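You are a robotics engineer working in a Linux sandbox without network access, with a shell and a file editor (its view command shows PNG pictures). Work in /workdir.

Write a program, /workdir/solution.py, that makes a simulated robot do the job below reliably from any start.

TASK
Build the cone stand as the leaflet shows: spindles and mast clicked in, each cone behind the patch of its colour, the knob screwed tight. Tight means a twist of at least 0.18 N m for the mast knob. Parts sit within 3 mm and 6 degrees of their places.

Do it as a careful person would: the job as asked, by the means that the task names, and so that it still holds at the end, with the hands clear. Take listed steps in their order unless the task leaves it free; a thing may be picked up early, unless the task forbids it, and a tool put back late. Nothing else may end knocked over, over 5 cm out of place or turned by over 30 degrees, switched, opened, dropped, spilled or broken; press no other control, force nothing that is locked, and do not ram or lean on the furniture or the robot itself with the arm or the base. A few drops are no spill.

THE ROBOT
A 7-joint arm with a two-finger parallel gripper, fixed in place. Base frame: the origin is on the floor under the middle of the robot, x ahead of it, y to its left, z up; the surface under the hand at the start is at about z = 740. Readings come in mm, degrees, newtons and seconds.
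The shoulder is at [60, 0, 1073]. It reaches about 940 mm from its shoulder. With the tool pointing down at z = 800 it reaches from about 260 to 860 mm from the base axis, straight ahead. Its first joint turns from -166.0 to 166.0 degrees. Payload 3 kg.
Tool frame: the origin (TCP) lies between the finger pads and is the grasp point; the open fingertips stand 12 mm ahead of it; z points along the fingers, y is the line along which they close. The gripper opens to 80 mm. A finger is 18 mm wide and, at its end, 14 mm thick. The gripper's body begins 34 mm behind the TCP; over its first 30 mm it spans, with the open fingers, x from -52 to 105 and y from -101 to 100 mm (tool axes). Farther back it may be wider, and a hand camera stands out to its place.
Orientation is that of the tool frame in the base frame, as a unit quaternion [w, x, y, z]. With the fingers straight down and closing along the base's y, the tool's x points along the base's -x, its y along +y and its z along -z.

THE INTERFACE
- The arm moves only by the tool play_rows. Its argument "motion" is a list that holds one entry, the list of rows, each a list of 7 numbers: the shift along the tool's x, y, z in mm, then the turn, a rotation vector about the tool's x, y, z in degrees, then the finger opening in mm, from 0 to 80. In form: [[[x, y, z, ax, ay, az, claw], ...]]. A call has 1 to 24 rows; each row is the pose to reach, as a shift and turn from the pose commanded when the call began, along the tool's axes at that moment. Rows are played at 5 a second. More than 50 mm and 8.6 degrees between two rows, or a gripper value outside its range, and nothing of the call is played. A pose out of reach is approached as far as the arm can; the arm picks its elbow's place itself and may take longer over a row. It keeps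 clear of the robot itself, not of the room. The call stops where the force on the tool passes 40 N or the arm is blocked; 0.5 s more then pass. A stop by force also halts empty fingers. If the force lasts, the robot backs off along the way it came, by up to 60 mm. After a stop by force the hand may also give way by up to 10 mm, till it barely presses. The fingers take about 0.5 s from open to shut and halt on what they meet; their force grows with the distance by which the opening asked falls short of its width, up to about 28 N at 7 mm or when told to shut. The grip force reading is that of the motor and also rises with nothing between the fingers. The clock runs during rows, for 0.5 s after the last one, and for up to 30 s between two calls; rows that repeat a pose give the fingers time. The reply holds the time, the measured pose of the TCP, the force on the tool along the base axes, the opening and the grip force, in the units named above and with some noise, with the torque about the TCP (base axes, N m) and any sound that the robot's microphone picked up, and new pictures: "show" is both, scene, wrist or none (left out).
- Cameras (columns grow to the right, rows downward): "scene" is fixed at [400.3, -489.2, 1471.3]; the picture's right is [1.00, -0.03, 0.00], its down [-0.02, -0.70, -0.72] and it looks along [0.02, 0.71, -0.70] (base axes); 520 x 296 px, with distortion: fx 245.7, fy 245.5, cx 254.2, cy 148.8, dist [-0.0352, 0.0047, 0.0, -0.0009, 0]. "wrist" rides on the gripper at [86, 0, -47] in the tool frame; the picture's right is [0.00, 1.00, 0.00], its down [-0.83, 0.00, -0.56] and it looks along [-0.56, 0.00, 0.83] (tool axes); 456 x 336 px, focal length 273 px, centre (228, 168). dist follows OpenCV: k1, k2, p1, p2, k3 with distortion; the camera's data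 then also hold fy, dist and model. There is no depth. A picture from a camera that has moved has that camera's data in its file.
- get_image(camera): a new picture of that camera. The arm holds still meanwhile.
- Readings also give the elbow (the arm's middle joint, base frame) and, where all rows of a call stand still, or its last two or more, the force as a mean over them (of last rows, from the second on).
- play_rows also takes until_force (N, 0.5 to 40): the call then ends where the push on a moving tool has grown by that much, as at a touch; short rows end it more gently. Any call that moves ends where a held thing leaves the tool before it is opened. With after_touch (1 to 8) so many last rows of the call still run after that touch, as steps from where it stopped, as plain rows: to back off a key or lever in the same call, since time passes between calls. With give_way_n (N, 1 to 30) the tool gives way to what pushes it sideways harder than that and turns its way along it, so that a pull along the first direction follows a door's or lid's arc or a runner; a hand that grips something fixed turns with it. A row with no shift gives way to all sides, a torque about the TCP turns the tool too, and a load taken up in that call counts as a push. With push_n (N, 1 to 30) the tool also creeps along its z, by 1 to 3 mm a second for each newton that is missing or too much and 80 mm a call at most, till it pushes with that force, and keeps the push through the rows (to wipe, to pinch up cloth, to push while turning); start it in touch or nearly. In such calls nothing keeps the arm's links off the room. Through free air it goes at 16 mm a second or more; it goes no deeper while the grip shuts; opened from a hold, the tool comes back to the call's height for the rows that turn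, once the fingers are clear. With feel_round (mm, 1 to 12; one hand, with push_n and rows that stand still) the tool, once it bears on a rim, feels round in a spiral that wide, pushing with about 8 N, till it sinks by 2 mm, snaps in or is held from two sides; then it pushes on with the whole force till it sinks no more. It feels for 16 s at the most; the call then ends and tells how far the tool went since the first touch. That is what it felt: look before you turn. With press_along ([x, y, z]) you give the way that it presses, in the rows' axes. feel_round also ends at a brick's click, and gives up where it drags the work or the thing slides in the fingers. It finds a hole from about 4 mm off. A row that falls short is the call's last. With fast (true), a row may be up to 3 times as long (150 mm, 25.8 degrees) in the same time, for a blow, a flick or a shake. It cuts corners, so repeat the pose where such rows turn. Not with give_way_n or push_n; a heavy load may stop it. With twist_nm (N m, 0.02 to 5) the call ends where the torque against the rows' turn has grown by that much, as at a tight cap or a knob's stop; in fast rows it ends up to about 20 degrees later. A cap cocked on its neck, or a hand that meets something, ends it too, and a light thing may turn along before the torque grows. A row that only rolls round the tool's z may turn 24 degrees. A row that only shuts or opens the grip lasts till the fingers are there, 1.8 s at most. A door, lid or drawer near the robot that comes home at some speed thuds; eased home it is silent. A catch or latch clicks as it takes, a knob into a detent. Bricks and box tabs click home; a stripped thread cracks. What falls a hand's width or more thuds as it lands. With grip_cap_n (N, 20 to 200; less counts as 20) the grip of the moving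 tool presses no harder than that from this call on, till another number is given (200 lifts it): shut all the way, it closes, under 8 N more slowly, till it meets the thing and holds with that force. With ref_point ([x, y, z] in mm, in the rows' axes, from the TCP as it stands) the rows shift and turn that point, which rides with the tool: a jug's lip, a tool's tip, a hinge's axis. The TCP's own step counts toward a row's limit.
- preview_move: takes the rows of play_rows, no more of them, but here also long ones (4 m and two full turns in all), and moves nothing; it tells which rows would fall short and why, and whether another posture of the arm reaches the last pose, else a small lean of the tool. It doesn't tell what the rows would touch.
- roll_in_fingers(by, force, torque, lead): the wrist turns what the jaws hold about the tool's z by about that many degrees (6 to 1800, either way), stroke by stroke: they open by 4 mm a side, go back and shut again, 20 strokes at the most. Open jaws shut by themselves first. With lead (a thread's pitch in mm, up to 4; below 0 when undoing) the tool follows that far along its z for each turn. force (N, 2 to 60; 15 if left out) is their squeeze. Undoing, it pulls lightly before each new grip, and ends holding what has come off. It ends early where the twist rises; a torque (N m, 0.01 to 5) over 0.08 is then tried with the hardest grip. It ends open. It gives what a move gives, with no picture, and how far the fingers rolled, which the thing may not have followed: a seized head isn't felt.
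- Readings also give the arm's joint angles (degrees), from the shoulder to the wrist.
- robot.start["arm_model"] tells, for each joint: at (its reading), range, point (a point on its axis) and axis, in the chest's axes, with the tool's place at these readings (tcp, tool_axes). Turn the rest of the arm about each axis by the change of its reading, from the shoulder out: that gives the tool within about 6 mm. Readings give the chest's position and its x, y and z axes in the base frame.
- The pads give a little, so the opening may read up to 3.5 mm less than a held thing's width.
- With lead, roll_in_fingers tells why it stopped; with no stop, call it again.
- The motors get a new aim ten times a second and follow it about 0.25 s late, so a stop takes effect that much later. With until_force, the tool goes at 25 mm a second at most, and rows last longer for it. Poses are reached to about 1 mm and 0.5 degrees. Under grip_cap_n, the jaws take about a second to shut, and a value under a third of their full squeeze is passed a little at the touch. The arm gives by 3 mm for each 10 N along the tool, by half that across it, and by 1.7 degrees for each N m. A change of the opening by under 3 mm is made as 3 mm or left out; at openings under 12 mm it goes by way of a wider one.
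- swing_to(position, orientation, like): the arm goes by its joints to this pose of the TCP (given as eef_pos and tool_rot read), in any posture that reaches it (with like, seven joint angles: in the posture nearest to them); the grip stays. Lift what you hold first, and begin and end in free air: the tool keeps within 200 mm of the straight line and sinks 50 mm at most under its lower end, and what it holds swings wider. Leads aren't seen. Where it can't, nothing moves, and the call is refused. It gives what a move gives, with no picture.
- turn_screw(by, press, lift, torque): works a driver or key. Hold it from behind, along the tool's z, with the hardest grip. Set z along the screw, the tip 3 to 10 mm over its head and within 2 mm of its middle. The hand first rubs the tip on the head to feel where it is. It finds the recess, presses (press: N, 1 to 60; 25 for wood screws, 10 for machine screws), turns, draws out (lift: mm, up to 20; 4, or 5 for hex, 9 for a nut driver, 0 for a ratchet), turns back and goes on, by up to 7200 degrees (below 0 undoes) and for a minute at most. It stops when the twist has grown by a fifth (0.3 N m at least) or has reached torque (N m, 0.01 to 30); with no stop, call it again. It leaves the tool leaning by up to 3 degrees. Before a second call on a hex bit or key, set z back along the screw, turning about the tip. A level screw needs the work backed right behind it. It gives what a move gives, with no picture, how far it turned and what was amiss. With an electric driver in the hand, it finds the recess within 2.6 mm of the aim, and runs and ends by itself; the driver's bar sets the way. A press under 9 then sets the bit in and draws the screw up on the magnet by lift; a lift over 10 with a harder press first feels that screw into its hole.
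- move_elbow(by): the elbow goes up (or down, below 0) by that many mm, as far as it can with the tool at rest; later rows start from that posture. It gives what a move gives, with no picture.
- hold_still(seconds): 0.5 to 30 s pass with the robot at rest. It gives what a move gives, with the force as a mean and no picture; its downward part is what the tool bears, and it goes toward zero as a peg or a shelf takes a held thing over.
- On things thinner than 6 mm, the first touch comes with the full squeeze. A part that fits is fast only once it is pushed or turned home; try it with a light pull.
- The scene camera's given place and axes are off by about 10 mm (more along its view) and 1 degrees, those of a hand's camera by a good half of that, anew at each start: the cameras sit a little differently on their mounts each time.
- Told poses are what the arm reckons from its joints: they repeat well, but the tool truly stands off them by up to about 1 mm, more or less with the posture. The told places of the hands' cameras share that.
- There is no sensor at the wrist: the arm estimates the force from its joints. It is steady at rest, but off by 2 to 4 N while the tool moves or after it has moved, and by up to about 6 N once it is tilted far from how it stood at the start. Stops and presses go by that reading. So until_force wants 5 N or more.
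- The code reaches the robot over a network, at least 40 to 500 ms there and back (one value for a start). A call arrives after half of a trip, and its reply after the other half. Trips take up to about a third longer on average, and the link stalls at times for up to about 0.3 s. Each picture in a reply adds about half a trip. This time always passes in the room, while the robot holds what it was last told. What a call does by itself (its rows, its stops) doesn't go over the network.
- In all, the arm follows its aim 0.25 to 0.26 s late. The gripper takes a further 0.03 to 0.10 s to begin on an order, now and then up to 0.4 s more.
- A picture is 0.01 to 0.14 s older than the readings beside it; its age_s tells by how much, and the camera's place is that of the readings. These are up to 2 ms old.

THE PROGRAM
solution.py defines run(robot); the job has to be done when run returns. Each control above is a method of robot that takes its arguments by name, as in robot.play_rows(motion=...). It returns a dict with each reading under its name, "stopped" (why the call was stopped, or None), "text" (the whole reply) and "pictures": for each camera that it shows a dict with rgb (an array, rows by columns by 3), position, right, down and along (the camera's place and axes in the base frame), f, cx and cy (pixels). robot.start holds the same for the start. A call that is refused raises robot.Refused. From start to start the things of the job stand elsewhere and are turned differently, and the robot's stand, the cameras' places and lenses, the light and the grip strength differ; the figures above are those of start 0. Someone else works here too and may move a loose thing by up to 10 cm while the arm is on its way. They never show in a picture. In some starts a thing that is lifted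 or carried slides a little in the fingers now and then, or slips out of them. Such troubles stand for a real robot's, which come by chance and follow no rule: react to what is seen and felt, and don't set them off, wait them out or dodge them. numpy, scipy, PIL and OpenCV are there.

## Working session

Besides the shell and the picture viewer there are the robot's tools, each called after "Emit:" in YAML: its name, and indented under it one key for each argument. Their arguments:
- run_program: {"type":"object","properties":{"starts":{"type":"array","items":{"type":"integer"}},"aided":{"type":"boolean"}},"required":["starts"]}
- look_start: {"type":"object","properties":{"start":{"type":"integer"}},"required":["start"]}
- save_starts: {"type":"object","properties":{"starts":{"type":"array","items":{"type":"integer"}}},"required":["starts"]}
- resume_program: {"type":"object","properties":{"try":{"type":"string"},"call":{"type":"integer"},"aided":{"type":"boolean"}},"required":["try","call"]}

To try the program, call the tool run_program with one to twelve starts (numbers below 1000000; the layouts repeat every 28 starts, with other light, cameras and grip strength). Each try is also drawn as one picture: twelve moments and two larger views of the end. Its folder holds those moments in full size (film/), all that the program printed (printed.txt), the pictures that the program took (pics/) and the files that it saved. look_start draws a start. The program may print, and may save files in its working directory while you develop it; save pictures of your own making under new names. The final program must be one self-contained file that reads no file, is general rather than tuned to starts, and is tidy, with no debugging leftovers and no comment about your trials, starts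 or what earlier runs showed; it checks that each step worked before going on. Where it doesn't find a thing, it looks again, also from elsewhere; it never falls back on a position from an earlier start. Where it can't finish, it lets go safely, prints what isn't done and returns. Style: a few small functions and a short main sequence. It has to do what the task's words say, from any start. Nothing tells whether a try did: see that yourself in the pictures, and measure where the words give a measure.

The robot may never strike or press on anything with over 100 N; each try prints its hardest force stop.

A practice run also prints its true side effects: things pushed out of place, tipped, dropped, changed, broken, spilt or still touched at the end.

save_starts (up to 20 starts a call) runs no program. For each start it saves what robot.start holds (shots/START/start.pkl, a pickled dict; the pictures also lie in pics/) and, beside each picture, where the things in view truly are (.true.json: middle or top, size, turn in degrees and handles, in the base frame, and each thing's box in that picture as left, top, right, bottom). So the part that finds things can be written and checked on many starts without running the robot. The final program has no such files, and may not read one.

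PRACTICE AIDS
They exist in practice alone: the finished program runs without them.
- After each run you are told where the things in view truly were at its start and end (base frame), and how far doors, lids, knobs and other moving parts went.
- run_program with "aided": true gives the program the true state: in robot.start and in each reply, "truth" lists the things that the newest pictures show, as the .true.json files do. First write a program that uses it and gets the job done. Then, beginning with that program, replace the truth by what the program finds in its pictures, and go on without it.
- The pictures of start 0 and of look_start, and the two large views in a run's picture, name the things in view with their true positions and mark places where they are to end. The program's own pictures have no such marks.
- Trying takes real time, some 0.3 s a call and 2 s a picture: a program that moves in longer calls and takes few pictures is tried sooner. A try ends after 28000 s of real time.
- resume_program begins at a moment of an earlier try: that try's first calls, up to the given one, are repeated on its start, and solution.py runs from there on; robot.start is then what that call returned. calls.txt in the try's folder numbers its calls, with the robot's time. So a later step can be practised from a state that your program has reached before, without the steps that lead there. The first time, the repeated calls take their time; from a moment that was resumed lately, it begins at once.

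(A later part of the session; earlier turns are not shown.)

```bash
cd /workdir; cat src/h_skills.py src/i_main.py; cat tail_dbg.py
```

```text
# ---------------------------------------------------------------- handling

def pick(arm, scene, grasp):
    """Takes a part, after a last look at it, and lifts it."""
    part, kind = grasp.part, grasp.part.kind
    pose = squared(grasp.start, grasp.hold, grasp.twist) @ grasp.hold
    part.pose, arm.opening = grasp.start, opening_for(part, pose)
    travel(arm, scene, pose @ frame(-RISE * UP))
    views = [arm.look()]
    if (kind is DISH or kind is MAST and tilt_of(part.pose) > 20) and scene.lies_reversed(part, views):
        raise Trouble(f'the {kind.name} lies the other way round')
    if not scene.confirm(part, views):
        raise Lost(part)
    shift = to_local(grasp.start, part.middle) - to_local(part.pose, part.middle)
    if kind is SPINDLE and is_fallen_rod(part):  # one view tells no more than that it is there
        part.pose, shift = grasp.start, shift * (0, 1, 0)
    if length(shift) > 5:
        raise Trouble(f'the {kind.name} has shifted')
    square = squared(part.pose, grasp.hold, grasp.twist)
    pose, strip = bite(Room(scene, part), kind, square, grasp.hold, arm.opening)
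    arm.go(pose @ frame(-RISE * UP))
    if not arm.feel(pose):
        arm.settle(pose)
        if strip < THIN:
            arm.play([raised(pose, -TIP - .5)] * 3)
    elif apart(arm.pose, pose) > 4:
        raise Lost(part)
    arm.open(0)
    least, most = kind.width - min(5, kind.width / 3), girth(kind, grasp.hold) + min(5, kind.width / 3)
    if arm.gap < least or arm.gap > most and not grasp.twist:
        scene.refuted.append(part)
        raise Lost(part)
    scene.take_up(part)
    arm.held, arm.origin, arm.in_hand = part, part.pose, np.linalg.inv(grasp.hold)
    arm.in_hand[:3, 3] += row(arm.pose, square @ grasp.hold)[:3] * (1, 0, 1)
    if arm.feel(raised(arm.pose, RISE), 20):
        raise Trouble(f'the {kind.name} does not come free')
    if tilt_of(arm.origin) > 20:
        arm.look()


def carrying_to(arm, pose, height=0):
    """The pose of the tool that has the held part so high above a pose."""
    return raised(pose, height) @ np.linalg.inv(arm.in_hand)


def let_go(arm):
    arm.held = None
    arm.open(max(arm.gap, arm.opening) + PLAY)
    arm.rise(RISE)


def set_down(arm, scene, pose, drop=0):
    """Puts the held part on a free place."""
    part = arm.held
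    travel(arm, scene, carrying_to(arm, pose, RISE))
    arm.look()
    if apart(arm.pose, carrying_to(arm, pose, RISE)) < 25:
        arm.go(carrying_to(arm, pose, RISE))
    arm.feel(raised(arm.pose, (drop or -2) - RISE), 6)
    part.pose = pose
    scene.loose.append(part)
    scene.shunned.append(arm.pose)
    let_go(arm)


def push_aside(arm, scene, start, end):
    """Slides a part along the ground with the shut fingers, behind it or pressed on top of it."""
    arm.open(0)
    travel(arm, scene, raised(start, RISE))
    if arm.feel(start) and apart(arm.pose, start) < 12:
        arm.play([raised(arm.pose, -2.5)] * 2)
    if apart(arm.pose, start) < 12:
        arm.feel(end @ np.linalg.inv(start) @ arm.pose, 12)
    arm.rise(RISE)


def draw_base_in(arm, scene):
    """Slides the base a little nearer, by its square boss, if its farthest hole is hard to reach."""
    far = max(to_world(scene.base.pose, [(x, 0, 0) for x in SLOTS]), key=radius_of)
    inwards, points = -spin(bearing(far))[:3, 0], scene.base.points()
    shifts = [shift for shift in (15, 24, 33, 42) if shift < radius_of(far) - 835
              and all(thing.distance(points + shift * inwards).min() > 8 for thing in scene.boards + scene.things(scene.base))]
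    if not shifts:
        return
    holds = [scene.base.pose @ hand_pose(UP * BASE.grip, yaw, tilt) for yaw in (0, 180) for tilt in range(-30, 31, 10)]
    pose, arm.opening = min(holds, key=lambda pose: strain(pose, RISE)), BASE.width + PLAY
    travel(arm, scene, raised(pose, RISE))
    if scene.confirm(scene.base, [arm.look()]) and not arm.feel(pose):
        arm.open(0)
        arm.feel(frame(shifts[-1] * inwards) @ arm.pose, 15)
        scene.base.pose = frame(arm.pose[:3, 3] * (1, 1, 0) - pose[:3, 3] * (1, 1, 0)) @ scene.base.pose
    let_go(arm)
    follow_base(arm, scene)


# ---------------------------------------------------------------- mounting

BESIDE = ((0, 1), (0, -1), (1, 0), (-1, 0), (1, 1), (1, -1), (-1, -1), (-1, 1), (0, 2), (0, -2), (2, 0), (-2, 0))


def hover(arm, scene, grasp, on_base):
    """Brings the held part over its place, with part and base freshly measured; returns the grasp as it then is."""
    kind = arm.held.kind
    for _ in range(5):
        seat = scene.base.pose @ on_base
        end = min(variants(kind, seat), key=lambda end: apart(end, grasp.end))
        if apart(carrying_to(arm, end), grasp.end @ grasp.hold) > 8:
            grasp = placing(Room(scene), grasp._replace(hold=np.linalg.inv(arm.in_hand)), variants(kind, seat), True)
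            if grasp.cost == np.inf:
                raise Trouble(f'the {kind.name} cannot be brought to its place as it is held')
            end = grasp.end
        travel(arm, scene, carrying_to(arm, end, kind.entry + HOVER))
        view = arm.look()
        if scene.in_sight(scene.base, [view]) and not scene.confirm(scene.base, [view]):
            follow_base(arm, scene)
            continue
        end = scene.base.pose @ on_base @ np.linalg.inv(seat) @ end
        if apart(arm.pose, carrying_to(arm, end, kind.entry + HOVER)) < 8:
            return grasp._replace(end=end)
    raise Trouble(f'the {kind.name} does not stay put in the hand')


def lower(arm, seat, drop):
    """Lowers the held part straight towards its seat, till it is there or bears on something."""
    above = carrying_to(arm, seat, arm.held.kind.entry + 5)
    if not arm.feel(above):
        arm.settle(above, arm.in_hand[:3, 3])
        arm.feel(carrying_to(arm, seat, drop or -1))


def insert(arm, seat, drop):
    """Tells whether the held part went in. If it bears, it feels round; a rod would swing, and is tried beside."""
    part, kind = arm.held, arm.held.kind

    def inside():
        return arm.clicked or (part.pose - seat)[2, 3] < (kind.entry - 4 if kind.stand else max(kind.slack + 4, kind.entry / 2))

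    arm.go(carrying_to(arm, seat, kind.entry + HOVER))
    lower(arm, seat, drop)
    for force in (16, 28) if tilt_of(arm.origin) < 20 else (12,):
        if kind.stand and not inside():
            arm.push(force)
    if not kind.stand and not inside():
        arm.push(8, feel_round=3)
    for offset in BESIDE:
        if kind.stand and not inside():
            arm.play([raised(arm.pose, 6)] * 2)
            lower(arm, frame(1.4 * spin(heading(arm.pose[:3, 1]))[:3, :2] @ offset) @ seat, drop)
    return inside()


def screw_tight(arm):
    """Turns the knob till the twist reaches the torque; tells whether it did."""
    arm.held = None
    for _ in range(5):
        arm.take(arm.robot.roll_in_fingers(by=1080, force=15, torque=TIGHT, lead=1))
        if arm.stopped:
            break
    return 'torque' in str(arm.stopped)


def fit_in(arm, scene, grasp, on_base):
    """Puts the held part in its place, makes it fast and lets go; tells whether it is fast."""
    kind, arm.clicked = arm.held.kind, False
    for attempt in range(3):
        if attempt == 2:
            follow_base(arm, scene)
        grasp = hover(arm, scene, grasp, on_base)
        if insert(arm, grasp.end, grasp.drop):
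            break
        if arm.feel(raised(arm.pose, HOVER), 10):
            break
    else:
        raise Trouble(f'the {kind.name} does not go in')
    for force in (16, 25):
        if kind.stand and not arm.clicked and (arm.held.pose - grasp.end)[2, 3] > -4:
            arm.push(force)
    return screw_tight(arm) if kind is KNOB else arm.clicked or not kind.stand


def press_top(arm, scene, part):
    """Presses a standing part down with the shut fingers; tells whether it clicked."""
    top = to_world(part.pose, UP * part.kind.solids[-1].high)
    poses = [hand_pose(top, bearing(top) + yaw, tilt) @ frame(-FINGERTIP * UP)
             for yaw, tilt in [(yaw, 0) for yaw in range(-60, 181, 30)] + [(0, tilt) for tilt in range(5, 46, 5)]]
    room = Room(scene, part)
    pose = min(poses, key=lambda pose: strain(pose, HOVER) + room.crowding(pose, 0))
    arm.open(0)
    travel(arm, scene, raised(pose, HOVER))
    if arm.feel(raised(pose, -7)):
        for force in (20, 30, 30):
            if not arm.clicked:
                arm.push(force)
        if not arm.clicked:
            arm.feel(raised(arm.pose, -12), 30)
    arm.rise(RISE)
    return arm.clicked


def is_seated(arm, scene, part):
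    """Whether a look, or else a look from all sides, shows a mounted part at its place."""
    return scene.shows_seated(part, [arm.look()]) or scene.shows_seated(part, look_round(arm, scene, part.middle, 1010))


def mount(arm, scene, grasp):
    """Takes a part, puts it in its place on the base, makes it fast and checks it."""
    part, on_base = grasp.part, np.linalg.inv(scene.base.pose) @ grasp.end
    pick(arm, scene, grasp)
    try:
        fast = fit_in(arm, scene, grasp, on_base)
    except Lost:
        if length((part.pose - scene.base.pose @ on_base)[:2, 3]) > 15:
            raise
        fast = part.kind is not KNOB and (arm.clicked or not part.kind.stand)
    let_go(arm)
    scene.mounted.append((part, on_base))
    if not is_seated(arm, scene, part):
        raise Lost(part)
    if not fast and not (screw_again(arm, scene, part) if part.kind is KNOB else press_top(arm, scene, part)):
        raise Lost(part)


def screw_again(arm, scene, knob):
    """Takes hold of the knob on its stud and tightens it; tells whether it got tight."""
    poses = [pose @ hand_pose(UP * KNOB.grip, 0) for pose in variants(KNOB, knob.pose)]
    pose, arm.opening = min(poses, key=lambda pose: strain(pose, RISE)), KNOB.width + PLAY
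    travel(arm, scene, raised(pose, RISE))
    tight = not arm.feel(raised(pose, 2)) and screw_tight(arm)
    let_go(arm)
    return tight and is_seated(arm, scene, knob)


# ---------------------------------------------------------------- the job

RETRIES = 12  # how many setbacks and detours a step may take


def leaflet_steps(scene, cones):
    """The leaflet's steps, each a list of parts and their places along the base, the farthest first."""
    slots = sorted(SLOTS, key=lambda x: -radius_of(to_world(scene.base.pose, (x, 0, 0))))
    rows = [[(kind, x) for x in slots] for kind in (SPINDLE, DISH, HOLDER)]
    return [*rows, [(cones[x], x) for x in slots], [(MAST, 0)], [(BAR, 0)], [(KNOB, 0)]]


def choose(scene, planner, step, parts):
    """The first entry of a step that the planner finds a grasp for, and the best: cheap, and with a short way to go."""
    for kind, x in step:
        seat = scene.base.pose @ frame((x, 0, kind.seat))
        grasps = [planner(scene, part, seat) for part in parts if part.kind is kind]
        grasps = [grasp._replace(cost=grasp.cost + length(grasp.part.middle - seat[:3, 3]) / 40) for grasp in grasps if grasp.part]
        if grasps:
            return (kind, x), cheapest(grasps)
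    return None, None


def advance(arm, scene, step):
    """Mounts one part of a step, or else puts one to where it can be taken better; first what lies by the base."""
    parts = [part for part in scene.loose if any(part.kind is kind for kind, _ in step)]
    urgent = [part for part in parts if tilt_of(part.pose) > 20 and scene.base.distance(part.middle) < 80]
    for group, planner in product((urgent, [part for part in parts if part not in urgent]), (plan, plan_detour, plan_rescue)):
        entry, grasp = choose(scene, planner, step, group)
        if grasp and planner is plan:
            mount(arm, scene, grasp)
            return step.remove(entry)
        if grasp:
            pick(arm, scene, grasp)
            set_down(arm, scene, grasp.end, grasp.drop)
            return take_stock(arm, scene, grasp.part.middle)
    dislodge(arm, scene, [part for part in parts if not part.in_stand])


def dislodge(arm, scene, parts):
    """Pushes one of the parts to where it can be taken; if none can be pushed, they are looked for anew."""
    for part in parts:
        push = plan_push(scene, part)
        if push:
            push_aside(arm, scene, *push)
            scene.forget(part)
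            return take_stock(arm, scene, arm.pose[:3, 3])
    for part in parts:
        scene.refuted.append(part)
        scene.forget(part)
    raise Trouble('the next part is not to be had')


def free_hand(arm, scene):
    """Puts a held part back where it lay, and draws the hand up."""
    if arm.held:
        set_down(arm, scene, arm.origin)
    else:
        let_go(arm)


def work_off(arm, scene, step):
    """Mounts the parts of a step; after a setback it frees the hand and takes stock."""
    place = None
    for _ in range(len(step) + RETRIES):
        try:
            if place is not None:
                free_hand(arm, scene)
                take_stock(arm, scene, place)
                place = None
            advance(arm, scene, step)
        except Lost as lost:
            print(f'Setback: {lost}.')
            place = lost.part.middle
            scene.forget(lost.part)
        except Trouble as trouble:
            print(f'Setback: {trouble}.')
            place = (arm.origin if arm.held else arm.pose)[:3, 3]
            scene.shunned.append(arm.pose)
        if not step:
            return
    raise Trouble('too many setbacks')


def inspect(arm, scene):
    """Draws the hand clear, and looks at the finished stand from all sides."""
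    views = look_round(arm, scene, scene.base.middle, 1060)
    scene.confirm(scene.base, views)
    for part, _ in scene.mounted:
        if part.kind not in (SPINDLE, DISH, HOLDER) and not scene.shows_seated(part, views):
            raise Trouble(f'a {part.kind.name} does not show at its place')


def run(robot):
    scene = Scene()
    arm = Arm(robot, scene.camera)
    steps = [[(replace(BASE, name='everything'), 0)]]
    try:
        steps = leaflet_steps(scene, survey(arm, scene))
        if scene.missing:
            take_stock(arm, scene, scene.base.middle)
        draw_base_in(arm, scene)
        for step in steps:
            work_off(arm, scene, step)
        inspect(arm, scene)
        print('The cone stand is built.')
    except (Trouble, robot.Refused) as trouble:
        print(f'Stopped: {trouble}. Not done:', ', '.join(kind.name for step in steps for kind, _ in step) or 'the last check')
        with suppress(Trouble, robot.Refused):
            free_hand(arm, scene)


# ================= development logging =================
import pickle, time, sys, traceback, random
np.set_printoptions(precision=1, suppress=True, linewidth=200)
LOG, EV, G = [], open('ev.txt', 'w'), {'n': 0, 'truth': [], 'tag': 'survey', 'drops': {}}
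NM = {'base': 'cone stand base', 'dish': 'cone dish', 'holder': 'cone holder', 'cone': 'overlock cone', 'spindle': 'spindle', 'mast': 'square mast', 'guide bar': 'thread guide bar', 'knob': 'mast knob'}
def ev(*a): print(f"[{G['n']}]", *a, file=EV, flush=True)
def vs(t):
    T = [x for x in G['truth'] if x['name'] == NM.get(t.kind.name)]
    if not T: return ''
    x = min(T, key=lambda x: length(x['centre'] - t.middle))
    return f"true{x['centre'] - t.middle} T{x['tilt']}" if length(x['centre'] - t.middle) < 120 else ''
def pk(t): return (t.kind.name, t.kind.colour, [tuple(s) for s in t.kind.solids], t.pose, t.in_stand)
_take = Arm.take
def take(self, r):
    G['n'] += 1; G['arm'] = self
    if 'truth' in r and r.get('pictures'): G['truth'] = r['truth']
    if r.get('stopped') or r.get('heard'): ev('   ', str(r.get('stopped')).replace('the force on the tool changed by as much as was asked', 'touch')[:60], r.get('heard') or '', r['eef_pos'], 'F', r['wrist_force'], 'gap', r['finger_gap'])
    _take(self, r)
Arm.take = take
_look = Arm.look
def look(self):
    before = self.in_hand; held0 = pk(self.held) if self.held else None; G['q'] = []
    v = _look(self); r = self.reply; sc = G.get('scene')
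    LOG.append(dict(n=G['n'], tag=G['tag'], pic=r['pictures']['wrist'], truth=r.get('truth'), tool=self.pose, gap=self.gap, error=self.camera.error, white=self.camera.white, joints=r['joint angles'], in_hand0=before,
                    things=[pk(t) for t in sc.things()] if sc else [], held=pk(self.held) if self.held else None, boards=[pk(t) for t in sc.boards] if sc else []))
    if self.held:
        d = self.in_hand @ np.linalg.inv(before)
        ev('  hand', f"#{len(LOG)-1} q{G['q'][0]:.2f}/{max(G['q']):.2f} n{len(G['q'])}", row(frame(), d), 'gap', self.gap, vs(self.held))
    return v
Arm.look = look
_fit = fit
def fit(thing, views, *a, **k):
    m, R = thing.middle, thing.pose; q = _fit(thing, views, *a, **k); who = sys._getframe(1).f_code.co_name
    if who == 'adjust': who = sys._getframe(2).f_code.co_name
    if who == 'measure_held': G['q'].append(q)
    if who in ('shows_seated', 'survey', 'find_base') or who == 'confirm' and (len(views) == 1 or q < .6 or thing.kind is BASE):
        ev(' ', who, thing.kind.name, f'#{len(LOG)-1} q{q:.2f}', thing.middle - m, Rotation.from_matrix(thing.pose[:3, :3] @ R[:3, :3].T).as_rotvec(degrees=True), vs(thing))
    return q
_trace = trace
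def trace(rod, views, *a):
    m = rod.middle; q = _trace(rod, views, *a)
    if sys._getframe(2).f_code.co_name == 'confirm': ev('  confirm', rod.kind.name, f'#{len(LOG)-1} q{q:.2f}', rod.middle - m, vs(rod))
    return q
_find = Scene.find
def find(self, kind, views, *a):
    n = len(self.loose); _find(self, kind, views, *a)
    if G['tag'] != 'survey' or kind in self.missing:
        ev('  find', kind.name, f'#{len(LOG)-1}', [f'{t.middle} T{tilt_of(t.pose):.0f} {vs(t)}' for t in self.loose[n:]], 'MISSING' * (kind in self.missing),
           [(x['centre'], x['tilt']) for x in G['truth'] if x['name'] == NM[kind.name]] if kind in self.missing else '')
Scene.find = find
_examine = Scene.examine
def examine(self, thing, views):
    q = _examine(self, thing, views)
    if sys._getframe(1).f_code.co_name == 'search': ev('  close', thing.kind.name, f'#{len(LOG)-1} q{q:.2f}', thing.middle, f'T{tilt_of(thing.pose):.0f}')
    return q
Scene.examine = examine
_lower = lower
def lower(arm, seat, drop):
    _lower(arm, seat, drop)
    if sys._getframe(1).f_locals.get('offset'): ev('  peck', sys._getframe(1).f_locals['offset'], (arm.held.pose - seat)[2, 3].round(1))
_pick = pick
def pick(arm, scene, g):
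    s, p = squared(g.start, g.hold, g.twist) @ g.hold, raised(g.end @ g.hold, g.drop); a, b = polar(s), polar(p); G['tag'] = g.part.kind.name
    ev(f"{g.part.kind.name.upper()} t={arm.reply['t']} at{g.part.middle} T{tilt_of(g.start):.0f}>{tilt_of(g.end):.0f} c{g.cost:.1f} lean{180-tilt_of(s):.0f}/{180-tilt_of(p):.0f} r{a[0]:.0f}/{a[3]:.0f}>{b[0]:.0f}/{b[3]:.0f} s{stretch(s):.0f}/{stretch(p):.0f} d{g.drop:.0f} tw{g.twist} q3={arm.reply['joint angles'][2]}")
    _pick(arm, scene, g); ev('  gap', arm.gap)
_push = Arm.push
def push(self, force, **k):
    z = self.pose[:3, 3].copy(); _push(self, force, **k); ev('  push', force, k, self.pose[:3, 3] - z, 'F after', self.reply['wrist_force'], 'clicked', self.clicked)
Arm.push = push
_insert = insert
def insert(arm, seat, drop):
    ok = _insert(arm, seat, drop); ev('  in', ok, (arm.held.pose - seat)[:3, 3], arm.reply['wrist_force']); return ok
_push_aside = push_aside
def push_aside(arm, scene, a, b):
    ev('PUSH ASIDE ##', a[:3, 3], b[:3, 3], polar(a)); _push_aside(arm, scene, a, b)
_elbow = Arm.tend_posture
def tend_posture(self):
    q = self.reply['joint angles']; _elbow(self)
    if q != self.reply['joint angles']: ev('  elbow', q, self.reply['joint angles'])
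Arm.tend_posture = tend_posture
_init = Scene.__init__
def init(self): _init(self); G['scene'] = self
Scene.__init__ = init
_print = print
def print(*a, **k):
    if 'file' not in k:
        _print(f"[{G['n']}] ##", *a, file=EV, flush=True)
        if a[0].startswith('Setback'): return
    _print(*a, **k)
_run = run
def run(robot):
    G['rng'] = random.Random(str(robot.start['pictures']['wrist']['rgb'].sum()))
    try: _run(robot)
    finally: pickle.dump(LOG, open('log.pkl', 'wb')); ev('end', G['arm'].reply['t'], round(time.process_time()))
```

```bash
cd /workdir; cat src/c_vision.py
```

```text
# ---------------------------------------------------------------- seeing

CELL = 2.
GAMMA = 2.2
GLIMPSE = .15  # a view that shows less of a thing is of no use in measuring it
STEELY = .78   # how much a rod that is really there looks like steel
ACROSS = np.array([-1, 1, -.4, -.2, 0, .2, .4])  # in widths of a rod: beside it, then on it


class Camera:
    """What all pictures share: how the camera sits off its told mount, and its white."""

    def __init__(self):
        self.error = np.eye(4)
        self.white = np.ones(3, np.float32)


class View:
    """One picture of the hand camera."""

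    def __init__(self, picture, camera, tool, gap):
        self.rgb, self.camera, self.tool, self.gap = picture['rgb'], camera, tool, gap
        self.image = self.rgb.astype(np.float32)
        self.smooth = cv2.GaussianBlur(self.image, (0, 0), .8)
        self.blinds = []  # the corners of what rides with the hand and hides the room
        for s in fingers(gap - 2, 2):
            s = s._replace(a=s.a + 2)
            self.blinds.append(to_world(tool, np.r_[corners(s, s.low), corners(s, s.high + 2)]))
        self.told = frame(picture['position'])
        self.told[:3, :3] = Rotation.from_matrix(np.c_[picture['right'], picture['down'], picture['along']]).as_matrix()
        self.f, self.centre = picture['f'], np.array([picture['cx'], picture['cy']]) - .5

    @property
    def pose(self):
        return self.told @ self.camera.error

    def project(self, points):
        seen = to_local(self.pose, points)
        return self.f * seen[..., :2] / np.maximum(seen[..., 2:], 1) + self.centre

    def free(self, known=()):
        """The pixels that the hand, and any known convex pieces, leave free."""
        mask = np.zeros(self.rgb.shape[:2], np.uint8)
        mask[3:-3, 3:-3] = 1
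        for piece in (*self.blinds, *known):
            hull = cv2.convexHull(self.project(piece).astype(np.int32))
            cv2.fillConvexPoly(mask, hull, 0)
            cv2.polylines(mask, [hull], True, 0, 3)
        return mask

    def shows(self, points):
        return sample(self.free(), self.project(points)[None])[0] > 0

    def share(self, thing):
        """How much of a thing lies in the free part of the picture."""
        return self.shows(thing.points()[::7]).mean()

    def likeness(self, colour):
        """How much each pixel looks like the colour, from 0 to 1."""
        balanced = self.smooth / self.camera.white
        hue, saturation, value = cv2.split(cv2.cvtColor(balanced, cv2.COLOR_RGB2HSV))
        value /= np.percentile(value[::4, ::4], 90)
        green = (balanced[..., 1] - balanced[..., 0]) / (balanced[..., 1] + 1)
        if colour == 'steel':
            ground = cv2.medianBlur(self.rgb, 31).astype(np.float32)
            return ramp(length(self.image - ground) / (length(ground) + 30), .08, .2) * ramp(saturation, .42, .28)
        if colour == 'white':
            return ramp(saturation, .3, .2) * ramp(value, .45, .65) * ramp(green, .05, .02)
        if colour == 'dark':
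            return ramp(saturation, .4, .25) * ramp(value, .7, .5)
        if colour == 'board':
            return ramp(green, .015, .04) * ramp(saturation, .35, .28) * ramp(value, .25, .4)
        middle, spread, least = colour
        return ramp(abs((hue - middle + 180) % 360 - 180), 1.5 * spread, .75 * spread) * ramp(saturation, least - .1, least + .05)


def ramp(values, nothing, full):
    return np.clip((values - nothing) / (full - nothing), 0, 1)


def sample(image, pixels, how=cv2.INTER_NEAREST):
    return cv2.remap(image, pixels.astype(np.float32), None, how)


def hidden(points, eye, things, start=.8):
    """Which points the things hide from eye."""
    way = (eye - points) / length(eye - points)[:, None]
    rays = points + way * (start + np.linspace(0, 1, 40) ** 1.7 * 180)[:, None, None]
    covered = np.zeros(len(points), bool)
    for thing in things:
        if thing.distance(rays[::3, ::5]).min() < 25:
            covered |= (thing.distance(rays) < -.1).any(0)
    return covered


def outline(thing, view, others):
    """The edges of a thing that a view should show: points and tangents in the thing's frame."""
    eye = view.pose[:3, 3]
    local = to_local(thing.pose, eye)
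    step = max(2.5, length(eye - thing.middle) / 70)
    pieces = [(edges(s, local, step * (1 + max(s.a, s.b) / 50)), .8) for s in thing.solids]
    pieces += [(rim(s, s.high, step), 10) for s in thing.kind.marks
               if (local[2] - s.high if s.high else -local[2]) > .25 * length(local)]
    points, tangents = joined(piece for piece, _ in pieces)
    start = np.concatenate([np.full(len(piece[0]), start) for piece, start in pieces])
    keep = view.shows(to_world(thing.pose, points))
    if keep.any():
        world = to_world(thing.pose, points[keep])
        world += (start[keep] - .8)[:, None] * (eye - world) / length(eye - world)[:, None]
        keep[keep] = ~hidden(world, eye, [thing, *others])
    return points[keep], tangents[keep]


def nearest_edges(view, points, tangents, span):
    """Looks across each model edge for the picture's edge: where it is, its normal, whether there is one."""
    pixels = view.project(points)
    along = view.project(points + .1 * tangents) - pixels
    normals = along[:, ::-1] * (1, -1) / (length(along)[:, None] + 1e-9)
    steps = np.arange(-span - 1.5, span + 1.6, .25)
    profile = sample(view.image, pixels[:, None] + normals[:, None] * steps[:, None], cv2.INTER_CUBIC).clip(0)
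    light = profile ** GAMMA
    slope, steps = length(light[:, 4:] - light[:, :-4]), steps[2:-2]
    slope /= GAMMA * (profile.mean((1, 2))[:, None] + 10) ** (GAMMA - 1)
    peak = slope >= cv2.dilate(slope, np.ones((1, 7)))
    best = np.argmax(peak * np.sqrt(slope) * np.exp(-(steps / span) ** 2) * (abs(steps) <= span), axis=1)
    strength = slope[np.arange(len(best)), best]
    weights = (abs(steps - steps[best, None]) <= 1) * np.maximum(slope - strength[:, None] / 2, 0) + 1e-9
    return pixels + normals * ((weights @ steps) / weights.sum(1))[:, None], normals, (strength > 8) & (best > 0)


def misfit(view, points, pixels, normals, axes):
    """Edge distances in pixels, and how they change as the thing moves about axes or the camera on its mount."""
    seen = to_local(view.pose, points)
    pull = view.f / seen[:, 2:] * np.c_[normals, -(normals * seen[:, :2]).sum(1) / seen[:, 2]]
    push = pull @ view.pose[:3, :3].T @ axes[:3, :3]
    change = np.c_[push, np.radians(np.cross(to_local(axes, points), push)), -pull, -np.radians(np.cross(seen, pull))]
    return ((view.project(points) - pixels) * normals).sum(1), change


def fit(thing, views, others, doubt, spans=(5, 3, 2), axes=None, mount=(0,) * 6):
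    """Moves a thing onto its edges in the views; returns the share of its edges that are then met.

    doubt says how far it may be off along and about axes (upright ones at its middle if left out),
    mount the same for the camera on its mount.
    """
    axes = frame(thing.middle) if axes is None else axes
    start, camera = np.linalg.inv(axes) @ thing.pose, views[0].camera
    error, scale, moved = camera.error, np.r_[doubt, mount], np.zeros(12)
    others = [other for other in others if other is not thing]
    views = [view for view in views if view.share(thing) > GLIMPSE]
    for stage, span in enumerate(spans):
        if stage in (0, len(spans) - 1):
            models = [(view, *outline(thing, view, others)) for view in views]
            models = [model for model in models if len(model[1]) > 7]
        if not models:
            return 0
        found = [nearest_edges(view, to_world(thing.pose, points), tangents @ thing.pose[:3, :3].T, span)
                 for view, points, tangents in models]
        there = np.concatenate([edge[2] for edge in found])
        for _ in range(4):
            off, change = joined(misfit(view, to_world(thing.pose, points), *edge[:2], axes)
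                                 for (view, points, _), edge in zip(models, found))
            weights, change = there / (1 + (off / (span / 4)) ** 2) / 2, change * scale
            moved -= np.linalg.solve(change.T * weights @ change + np.eye(12), change.T @ (weights * off) + moved)
            shifts = (moved * scale).reshape(4, 3)
            thing.pose, camera.error = axes @ frame(*shifts[:2]) @ start, error @ frame(*shifts[2:])
    leeway = np.concatenate([np.full(len(points), .5 + .35 * view.f / length(view.pose[:3, 3] - thing.middle))
                             for view, points, _ in models])
    return np.sum(there & (abs(off) < leeway)) / (len(off) + 8)


def steel_along(view, axes, kind):
    """How much each point on the axes of rods looks like steel: paler than both its sides, or a shade off white ones."""
    across = np.cross(axes[:, -1:] - axes[:, :1], view.pose[:3, 3] - axes[:, :1])
    strips = axes[:, :, None] + (across / length(across)[..., None])[:, :, None] * kind.width * ACROSS[:, None]
    pixels = view.project(strips).reshape(len(axes), -1, 2)
    colours = sample(view.smooth, pixels, cv2.INTER_LINEAR).reshape(strips.shape) / view.camera.white + 4
    shade = colours.mean(-1)
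    tint = colours / shade[..., None] - 1
    side, inside = tint[:, :, :2, None], tint[:, :, None, 2:]
    paler = ramp(((side - inside) * side).sum(-1) / (length(side) ** 2 + .002), .2, .6)
    shaded = ramp(abs(shade[:, :, None, 2:] / shade[:, :, :2, None] - 1), .05, .2) * ramp(length(side), .09, .05)
    grey = ramp(length(inside) - length(side) / 2, .12, .06)
    gleam = shade[..., 3:6].max(-1) / shade[..., [2, 6]].mean(-1) if kind.solids[0].round else 2
    return (grey * np.maximum(paler, shaded)).min(2).mean(-1) * ramp(gleam, .95, 1.2)


def trace(rod, views, others, doubt):
    """Moves a rod, whose gleam would pass for an edge, onto the steel in the views; returns how well it covers it."""
    views = [view for view in views if view.share(rod) > GLIMPSE]
    if not views:
        return 0
    heights = np.r_[-6, -2, rod.kind.solids[-1].high + np.array([2, 6]), np.linspace(1, rod.kind.solids[0].high - 1, 20)]
    line, signs = to_world(rod.pose, heights[:, None] * UP) - rod.middle, np.sign(np.arange(len(heights)) - 3.5)
    mean, spread, dice = np.zeros(6), np.array(doubt, float), np.random.default_rng(0)
    for _ in range(10):
        moves = mean + spread * dice.normal(size=(120, 6))
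        axes = rod.middle + moves[:, None, :3] + line @ Rotation.from_rotvec(-moves[:, 3:], degrees=True).as_matrix()
        best = moves[np.argsort(sum(steel_along(view, axes, rod.kind) @ signs for view in views))[-15:]]
        mean, spread = best.mean(0), (spread + 2 * best.std(0)) / 3
    rod.pose = frame(rod.middle + mean[:3], mean[3:]) @ frame(-rod.middle) @ rod.pose
    axis = to_world(rod.pose, heights[:, None] * UP)
    seen = np.array([view.shows(axis) & ~hidden(axis, view.pose[:3, 3], others, rod.kind.width) for view in views])
    steel = seen * np.concatenate([steel_along(view, axis[None], rod.kind) for view in views])
    on, beyond = steel[:, 4:].sum() / (seen[:, 4:].sum() + 4), steel[:, [0, 3]].sum() / (seen[:, [0, 3]].sum() + 2)
    return (on - beyond / 2) / STEELY


class Tally:
    """What the views agree on: how much each place over a square of the table looks like a colour."""

    def __init__(self, views, colour, centre, radius, known=()):
        self.views, self.corner, self.size = views, np.asarray(centre)[:2] - radius, int(2 * radius / CELL)
        self.maps = [np.dstack([view.likeness(colour), np.ones_like(view.image[..., 0])]) * view.free(known)[..., None]
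                     for view in views]

    def level(self, z):
        total = np.zeros((self.size, self.size, 2), np.float32)
        for view, both in zip(self.views, self.maps):
            lens = np.array([[view.f, 0, view.centre[0]], [0, view.f, view.centre[1]], [0, 0, 1]])
            plane = np.array([[CELL, 0, self.corner[0]], [0, CELL, self.corner[1]], [0, 0, z], [0, 0, 1]])
            total += cv2.warpPerspective(both, lens @ np.linalg.inv(view.pose)[:3] @ plane, total.shape[:2],
                                         flags=cv2.INTER_LINEAR | cv2.WARP_INVERSE_MAP)
        return total[..., 0] / np.maximum(total[..., 1], 1.5)

    def guesses(self, body, lies, most):
        """The likeliest poses of a solid that lies in one of these ways, turned about the vertical, with their votes."""
        best, which, poses = np.zeros((self.size,) * 2), np.zeros((self.size,) * 2, int), []
        for lie in lies:
            points = to_world(lie, skin((body,)))
            radius, level = length(points[:, :2]).max(), abs(np.sin(2 * np.radians(tilt_of(lie)))) < .24
            shares = (.3, .6, .9) if level else np.arange(.1, 1, .16)
            heights = np.interp(shares, (0, 1), (points[:, 2].min(), points[:, 2].max()))
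            levels = [self.level(z) for z in heights]
            cells = np.arange(-int(radius / CELL) - 7, int(radius / CELL) + 8) * CELL
            grid = np.stack(np.meshgrid(cells, cells, heights), -1)
            for yaw in np.arange(0, 180, np.clip(400 / radius, 4, 15)) if 0 < tilt_of(lie) < 180 or radius > 50 else [0]:
                outside = distance([body], to_local(spin(yaw) @ lie, grid))
                inner, ring = outside < 0, (outside > 4) & (outside < 12)
                kernel = (inner / inner.sum() - ring / ring.sum()).astype(np.float32)
                score = sum(cv2.filter2D(level, -1, kernel[..., k]) for k, level in enumerate(levels))
                which[score > best], best = len(poses), np.maximum(best, score)
                poses.append(spin(yaw) @ lie)
        peaks = np.argwhere((best > .2) & (best == cv2.dilate(best, np.ones((15, 15)))))
        for row, column in sorted(peaks, key=lambda peak: -best[tuple(peak)])[:most]:
            yield best[row, column], frame((*self.corner + CELL * np.array([column, row]), 0)) @ poses[which[row, column]]
```

```bash
cd /workdir; cat src/d_scene.py; cat tail_drop.py cfg.py; cat evq.sh
```

```text
# ---------------------------------------------------------------- the scene

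BASE_DOUBT = (10, 10, 5, 0, 0, 5)
MOUNT_DOUBT = (6, 6, 6, 1, 1, 1)
WORK_RADIUS = 980
NEARBY = 300


def colours_at(views, spots):
    """The colours of spots in all views that show them, each with its brightest channel at one."""
    colours = np.concatenate([sample(view.image, view.project(spots)[None])[0][view.shows(spots)] for view in views])
    if not len(colours):
        return np.ones((1, 3), np.float32)
    colours = colours[colours.max(1) <= max(250, np.percentile(colours.max(1), 20))]
    return colours / (colours.max(1, keepdims=True) + 1e-3)


def overlap(one, other):
    """Whether two things take up the same place."""
    return min(other.distance(one.middle), one.distance(other.middle)) < 3 or (other.distance(one.points()) < -2).mean() > .1


def is_fallen_rod(thing):
    return bool(thing.kind.stand) and tilt_of(thing.pose) > 20


def turned_about_middle(thing, turn):
    return frame(thing.middle, turn) @ frame(-thing.middle) @ thing.pose


class Scene:
    """What is known to be on the table."""

    def __init__(self):
        self.camera = Camera()
        self.base, self.table = None, TABLE
        self.boards, self.fixed, self.loose = [], [], []
        self.mounted = []  # pairs of a part and its pose on the base
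        self.missing = []  # the kind of each part that has yet to be found
        self.refuted = []  # parts that seemed to be there, but that the fingers did not get
        self.shunned = []  # poses of the tool at which something went wrong

    def things(self, without=None):
        """Everything that stands higher than the boards."""
        for part, seat in self.mounted:
            part.pose = self.base.pose @ seat
        everything = [self.base, *self.fixed, *self.loose, *(part for part, _ in self.mounted)]
        return [thing for thing in everything if thing is not None and thing is not without]

    def ground(self, points, margin=0):
        """The height of the table, the board or the base's plate under points."""
        heights = np.full(points.shape[:-1], self.table)
        for slab in (*self.boards, self.base) if self.base else ():
            s, local = slab.solids[0], abs(to_local(slab.pose, points))
            heights[(local[..., 0] < s.a + margin) & (local[..., 1] < s.b + margin)] = self.table + s.high
        return heights

    def find_base(self, views, centre, radius, mount=(0,) * 6):
        """Finds the plate by its outline, and by its patches which way round it stands."""
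        plate, error = replace(BASE, solids=(PLATE,), marks=(), repeat=180), self.camera.error
        patches = [(patch.x, patch.y, patch.high) for patch in PATCHES]
        for _, pose in Tally(views, 'white', centre, radius).guesses(PLATE, [frame(self.table * UP)], 3):
            base = Thing(plate, pose)
            fit(base, views, self.things(self.base), BASE_DOUBT, (20, 14, 10, 7, 5), mount=mount)
            ways = base.pose, base.pose @ spin(180)
            base = Thing(BASE, min(ways, key=lambda way: colours_at(views, to_world(way, patches)).min(1).mean()))
            if fit(base, views, self.things(self.base), BASE_DOUBT, (5, 3, 2, 2), mount=mount) > .4:
                self.base = base
                return True
            self.camera.error = error
        return False

    def learn_colours(self, views):
        """Takes white from the base; returns the kind of cone that belongs behind each patch."""
        def colour(spots):
            return np.median(colours_at(views, to_world(self.base.pose, spots)), axis=0)

        self.camera.white = colour([(x, y, 14) for x in range(-130, 131, 20) for y in (-22, 25, 38)])
        cones = {}
        for patch in PATCHES:
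            paint = colour([(patch.x + x, patch.y, 14) for x in (-9, 0, 9)]) / self.camera.white
            hue, saturation, _ = cv2.cvtColor(paint[None, None], cv2.COLOR_RGB2HSV)[0, 0]
            cones[patch.x] = replace(CONE, colour=(hue + 3, 12, .3) if saturation > .15 else 'white')
        return cones

    def find_boards(self, views, radius):
        tally = Tally(views, 'board', self.base.middle, radius)
        green = (tally.level(self.table + BOARD_HEIGHT) > .4).astype(np.uint8)
        green = cv2.morphologyEx(green, cv2.MORPH_OPEN, np.ones((4, 4)))
        for contour in cv2.findContours(green, cv2.RETR_EXTERNAL, cv2.CHAIN_APPROX_NONE)[0]:
            middle, size, yaw = cv2.minAreaRect(contour)
            place = np.r_[tally.corner + CELL * np.array(middle), self.table]
            if cv2.contourArea(contour) * CELL ** 2 > 15000 and radius_of(place) < WORK_RADIUS:
                kind = Kind('board', 'board', (box(0, BOARD_HEIGHT, *(CELL * np.array(size))),))
                self.boards.append(Thing(kind, frame(place, (0, 0, yaw))))

    def find_leaflet(self, views, radius):
        """Finds the leaflet, a white sheet that leans back, by its lower part, so that the hand can keep off it."""
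        tally, heights, best = Tally(views, 'white', self.base.middle, radius), np.array([0, 25, 55]), .2
        levels = [cv2.resize(tally.level(self.table + z), None, fx=.5, fy=.5, interpolation=cv2.INTER_AREA)
                  for z in heights]
        cells = np.arange(-66, 67) * 2 * CELL
        grid = np.stack(np.meshgrid(cells, cells, heights), -1)
        places = tally.corner + 2 * CELL * (np.dstack(np.indices(levels[0].shape)[::-1]) + .25)
        near = np.min([length(places - thing.middle[:2]) for thing in self.things()], axis=0) < 330
        near &= length(places - SHOULDER[:2]) > 600
        for yaw in bearing(self.base.middle) + np.arange(-60, 91, 1.5):
            lean = spin(yaw) @ frame(turn=(0, 30, 0))
            behind, across, _ = np.moveaxis(to_local(lean, grid), -1, 0)
            beyond = abs(across) - LEAFLET.solids[0].b
            sheet = (abs(behind - 6) < 6) & (beyond < 0)
            around = (abs(behind - 6) < 6) & (abs(beyond - 15) < 15) | (abs(behind + 8) < 8) & (beyond < 0) & (heights == 0)
            kernel = (sheet / sheet.sum() - around / around.sum()).astype(np.float32)
            score = sum(cv2.filter2D(level, -1, kernel[..., k]) for k, level in enumerate(levels))[near]
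            leaflet = Thing(LEAFLET, frame((*places[near][score.argmax()], self.table)) @ lean)
            if score.max() > best and all(leaflet.distance(thing.points()).min() > 0
                                          for thing in (self.base, *self.loose)):
                best, self.fixed = score.max(), [leaflet]

    def adjust(self, thing, views, doubt, spans):
        """Fits a thing to the views in the way that suits it; returns how well they then show it."""
        if thing.kind is SPINDLE and is_fallen_rod(thing):
            return trace(thing, views, self.things(thing), doubt)
        return fit(thing, views, self.things(thing), doubt, spans)

    def measure(self, thing, views):
        """Fits a loose thing; if it fits as well when laid on the ground in one of its ways, it is laid so."""
        lean = 0 if thing.in_stand else 5
        quality = self.adjust(thing, views, (3, 3, 3, lean, lean, 10), (3, 2, 2))
        free, tilt, axis = thing.pose, tilt_of(thing.pose), np.cross(UP, thing.pose[:3, 2])
        rest = min(thing.kind.rests, key=lambda rest: abs(rest - tilt))
        thing.pose = turned_about_middle(thing, axis / (length(axis) + 1e-9) * (rest - tilt))
        levels = self.table, self.table + BOARD_HEIGHT, self.ground(thing.points()).max()
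        sink = min((thing.points()[:, 2].min() - level for level in levels), key=abs)
        if is_fallen_rod(thing):
            sink = thing.points()[:, 2].min() - self.ground(thing.middle)
        if abs(rest - tilt) < 6 and abs(sink) < (8 if is_fallen_rod(thing) else 4):
            thing.pose, propped = raised(thing.pose, -sink), self.may_lie(Thing(thing.kind, free), 4)
            laid = self.adjust(thing, views, (3, 3, .3, 0, 0, 5), (3, 2))
            if laid > quality - (.05 if propped else .25) and self.may_lie(thing, 4):
                return laid
        thing.pose = free
        return quality

    def examine(self, thing, views):
        """Measures a thing from a rough guess; at the edge of a board or of the plate it may lean."""
        guess = thing.pose
        if not is_fallen_rod(thing):
            fit(thing, views, self.things(thing), (8, 8, 4, 0, 0, 15), (10, 7, 5))
        elif trace(thing, views, self.things(thing), (8, 8, 5, 7, 7, 7)) < .3:
            return 0
        starts, results = [thing.pose], []
        if thing.kind is DISH and tilt_of(guess) < 20 and np.ptp(self.ground(thing.points())) > 0:
            middle = np.r_[thing.middle[:2], self.ground(thing.points()).max() + 4]
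            starts += [frame(middle, 15 * spin(angle)[:3, 0]) @ frame(-4.4 * UP) for angle in range(0, 360, 45)]
        elif thing.kind is MAST:
            ways = [raised(thing.pose, -4), raised(end_for_end(MAST, thing.pose), -4)] if is_fallen_rod(thing) else starts
            slides = (-12, 0, 12) if is_fallen_rod(thing) else (0,)
            starts = [way @ frame(slide * UP, turn * UP) for way in ways for slide in slides for turn in (0, 30, 60)]
        elif is_fallen_rod(thing):
            starts.append(guess)
        elif tilt_of(thing.pose) > 20:
            fit(thing, views, self.things(thing), (12, 12, 5, 8, 8, 10), (thing.kind.width // 2, 10, 7, 5))
            starts.append(thing.pose)
        for thing.pose in starts:
            if thing.kind is MAST and not thing.in_stand:
                fit(thing, views, self.things(thing), (8, 8, 4, 4, 4, 4), (10, 7, 5))
            results.append((self.measure(thing, views), thing.pose))
        quality, thing.pose = max(results, key=lambda result: result[0])
        if thing.kind is MAST and is_fallen_rod(thing) and quality > .5 and self.lies_reversed(thing, views):
            return self.measure(thing, views)
        return quality

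    def in_sight(self, thing, views):
        """Whether the views should show enough of a thing to tell if it is there."""
        views = [view for view in views if view.share(thing) > GLIMPSE]
        return sum(len(outline(thing, view, self.things(thing))[0]) for view in views) > 60

    def confirm(self, thing, views, least=.45):
        """Corrects a thing's pose from new views; tells whether they show it there."""
        before = thing.pose
        at_rest = min(abs(tilt_of(before) - rest) for rest in thing.kind.rests) < .5
        doubt = (2, 2, .3, 0, 0, 1) if thing is self.base else (3, 3, .3, 0, 0, 3) if at_rest else (3, 3, 1, 2, 2, 3)
        if self.adjust(thing, views, doubt, (8, 5, 3, 2)) > least:
            return True
        thing.pose = before
        return False

    def lies_reversed(self, part, views):
        """Turns a part end for end if the views show it better so; a mast is told by its stud."""
        others, seen = self.things(part), []
        for pose in (part.pose, end_for_end(part.kind, part.pose)):
            thing = Thing(part.kind, pose)
            quality = fit(thing, views, others, (3, 3, 1, 1, 1, 2), (8, 5, 3, 2))
            if part.kind is MAST:
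                quality += fit(Thing(STUD, thing.pose), views, others, (1, 1, 1, 0, 0, 0), (3, 2, 2))
            seen.append((quality, thing.pose))
        (as_thought, _), (turned, pose) = seen
        if turned < max(as_thought + .03, 1.25 if part.kind is MAST else .5):
            return False
        part.pose = pose
        return True

    def standing_guesses(self, kind, views, centre, radius):
        """Where a part may wait upright in a wooden stand, which is easier to make out than the part."""
        for stand in self.fixed:
            if stand.kind.solids == kind.stand:
                yield .5, Thing(kind, stand.pose)
        for vote, pose in Tally(views, WOOD, centre, radius).guesses(kind.stand[0], [frame((self.table + 7) * UP)], 34):
            thing = Thing(kind, pose, in_stand=True)
            if self.ground(thing.middle) > self.table and self.has_room(thing):
                yield vote, thing

    def guesses(self, kind, tilts, views, centre, radius):
        """Where a loose part may lie at one of the tilts, with the votes for it."""
        grounds = (7,) if not kind.stand else (0, 7, 14) if len(tilts) == 1 else (2, 12)
        lies = [resting(kind, tilt, self.table + ground) for tilt in tilts for ground in grounds]
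        tally = Tally(views, kind.colour, centre, radius, self.pieces(kind.colour) if kind.colour in ('steel', 'white') else ())
        for vote, pose in tally.guesses(kind.solids[0], lies, 40):
            thing = Thing(kind, pose)
            if kind.stand and len(tilts) == 1:
                thing.pose = raised(pose, np.median(self.ground(thing.points())) - thing.points()[:, 2].min())
            seen = sum(view.share(thing) > .3 for view in views) > 1
            if seen and radius_of(thing.middle) < WORK_RADIUS and self.has_room(thing) and self.may_lie(thing, 9):
                yield vote, thing
                if not kind.stand and 45 < tilts[0] < 180:
                    yield vote, Thing(kind, turned_about_middle(thing, 180 * UP))

    def pieces(self, colour):
        """What is known to be there and might pass for a thing of a colour, as convex pieces."""
        pieces = [to_world(thing.pose, np.r_[rim(s, s.low, 4)[0], rim(s, s.high, 4)[0]])
                  for thing in self.things() for s in thing.solids + thing.kind.marks if s is not PLATE or colour == 'white']
        for slab in (self.base, *self.boards):
            s = slab.solids[0]
            ends = np.array([corners(s._replace(a=s.a + grow, b=s.b + grow), z) for grow in (-2, 2) for z in (s.low, s.high)])
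            pieces += [to_world(slab.pose, np.r_[ends[:, k - 1], ends[:, k]]) for k in range(4) if colour == 'steel']
        return pieces

    def has_room(self, thing):
        """Whether nothing else is known to be where a thing is, but for an empty stand of its own."""
        others = [other for other in self.things() if thing.in_stand or other.kind.solids != thing.kind.stand]
        return not any(distance(EASEL, to_local(other.pose, thing.middle)) < 0 if other.kind is LEAFLET
                       else overlap(thing, other) for other in others)

    def may_lie(self, thing, margin):
        """Whether a long thing is borne on both sides of its middle."""
        if not thing.kind.long or thing.kind.stand and tilt_of(thing.pose) < 10:
            return True
        points = thing.points()
        gaps = [other.distance(points) for other in self.boards + self.things(thing)]
        gaps = np.min([points[:, 2] - self.ground(points, -3), *gaps], axis=0)
        along = to_local(thing.pose, points)[:, 2 if thing.kind.stand else 0]
        return all(abs(half.min()) < margin for half in (gaps[along < along.mean()], gaps[along > along.mean()]))

    def polish(self, thing, views, quality):
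        """Examines a thing again from a spiral of places round it, as the fit may have caught the wrong edges."""
        results, stride = [(quality, thing.pose)], 2 + thing.kind.width / 10
        while len(results) < 20 and results[-1][0] < .7:
            thing.pose = frame(stride * np.sqrt(len(results)) * spin(137.5 * len(results))[:3, 0]) @ results[0][1]
            results.append((self.examine(thing, views), thing.pose))
        quality, thing.pose = max(results, key=lambda result: result[0])
        return quality

    def candidates(self, kind, views, centre, radius):
        """Examines the likeliest guesses till there are enough good ones; returns them as quality, vote and thing."""
        tried, count = [], self.missing.count(kind)
        ways = [[tilt] for tilt in kind.rests] + [kind.leans] * bool(kind.leans and radius <= NEARBY)
        searches = [islice(self.guesses(kind, tilts, views, centre, radius), 2 * count + 8) for tilts in ways]
        for guesses in [self.standing_guesses(kind, views, centre, radius)] * bool(kind.stand) + searches:
            for vote, thing in guesses if sum(entry[0] > .65 for entry in tried) < count else ():
                quality = self.examine(thing, views) - self.distrust(thing)
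                if self.may_lie(thing, 4) and self.has_room(thing):
                    tried.append((quality, vote, thing))
        tried.sort(key=lambda entry: -entry[0] - entry[1] / 2)
        if sum(entry[0] > .6 for entry in tried) < count:
            tried[:count + 3] = [(self.polish(thing, views, quality) - self.distrust(thing), vote, thing)
                                 for quality, vote, thing in tried[:count + 3]]
        return sorted(tried, key=lambda entry: -entry[0] - entry[1] / 2)

    def distrust(self, thing):
        """How much less a find is worth because it has failed before, or is a rod that stands on its own."""
        balances = bool(thing.kind.stand) and not thing.in_stand and not is_fallen_rod(thing)
        return .1 * (balances + sum(overlap(thing, other) for other in self.refuted))

    def find(self, kind, views, centre, radius):
        """Takes up the missing parts of a kind that the views show."""
        for quality, _, thing in self.candidates(kind, views, centre, radius):
            if kind in self.missing and quality > .5 and self.has_room(thing) and self.may_lie(thing, 4):
                self.missing.remove(kind)
                self.loose.append(thing)

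    def find_missing(self, views, centre, radius):
        """Returns the missing parts that it has found in the views."""
        known = len(self.loose)
        for kind in dict.fromkeys(self.missing):
            self.find(kind, views, centre, radius)
        return self.loose[known:]

    def shows_seated(self, part, views):
        """Whether the views show a mounted part at its place."""
        others, seen = self.things(part), Thing(part.kind, part.pose)
        views = [view for view in views if view.share(part) > .4]
        return bool(views) and fit(seen, views, others, (1.5, 1.5, 3, 2, 2, 2), (4, 3, 2)) > .5 and length(seen.middle - part.middle) < 3

    def take_up(self, part):
        """Notes that a part has been taken; its stand stays behind."""
        self.loose.remove(part)
        if part.in_stand:
            self.fixed.append(Thing(replace(part.kind, solids=part.kind.stand), part.pose))
            part.in_stand = False

    def forget(self, part):
        self.loose = [thing for thing in self.loose if thing is not part]
        self.mounted = [pair for pair in self.mounted if pair[0] is not part]
        self.missing.append(part.kind)


# ---- test rig: lets parts fall on purpose
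_hover = hover
def hover(arm, scene, grasp, on_base):
    name = arm.held.kind.name
    if DROPS.get(name, 0) > 0 and not getattr(arm.held, 'again', False) and G['rng'].random() < DROPS[name] and G['drops'].get(name, 0) < MOST.get(name, 1):
        G['drops'][name] = G['drops'].get(name, 0) + 1
        G['share'] = max(0, G['rng'].uniform(-.3, 1))
    try: return _hover(arm, scene, grasp, on_base)
    finally: G.pop('share', None)
_go = Arm.go
def go(self, target):
    if 'share' in G and self.held and length((target - self.pose)[:2, 3]) > 40:
        poses = way(self.pose, target, 26); k = int(G.pop('share') * len(poses))
        while k > 20: self.play(poses[:20]); poses = poses[20:]; k -= 20
        poses = (poses + poses[-1:] * 3)[:k + 2]; part, self.held = self.held, None
        rows = [[*map(float, row(self.pose, p)), 0. if i < k else min(80., part.kind.width + 25.)] for i, p in enumerate(poses)]
        self.take(self.robot.play_rows(motion=[rows])); ev('  FORCED DROP', self.pose[:3, 3])
        self.held = part; self.open(0)
    _go(self, target)
Arm.go = go
_work_off = work_off
def work_off(arm, scene, step):
    step[:] = [e for e in step if e[1] not in G.setdefault('dead', set()) or e[1] == 0]
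    if not step: return
    try: _work_off(arm, scene, step)
    except Trouble as t:
        print('GAVE UP', [(k.name, x) for k, x in step]); G['dead'] |= {x for _, x in step}; scene.missing.clear()
        with suppress(Trouble): free_hand(arm, scene)
        if 0 in G['dead']: raise
DROPS = {'spindle': .3, 'dish': .12, 'holder': .2, 'cone': .25, 'mast': .6, 'guide bar': .3, 'knob': .4}
MOST = {}
RETRIES = 8
#!/bin/bash
# evq.sh run_start [width]: compact story of the drops
python3 - "$@" <<'P'
import sys,re
w=int(sys.argv[2]) if len(sys.argv)>2 else 130; last=None; seen={}; out=[]; on=False
for l in open(f'runs/{sys.argv[1]}/ev.txt'):
    l=re.sub(r' +',' ',l.strip()); l=re.sub(r'MISSING.*','MISSING',l); l=l.replace('Setback: ','').replace('stopped in row','row')
    l=re.sub(r' s\d+/\d+| q3=\S+| t=\S+','',l)
    if re.search(r'##|left the|FORCED|find |close |T[0-9]{2,}>|>[0-9]{2,} c|in False|peck|feel_round|push (20|30)|passed its|blocked',l) and not re.search(r'DISH.* T1?[0-9]>0|is built',l):
        key=re.sub(r'[-\d.#]+','',l)
        if 'MISSING' in l or 'can be brought' in l or 'does not get' in l:
            seen[key]=seen.get(key,0)+1
            if seen[key]>2: continue
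        print(l[:w])
P
```

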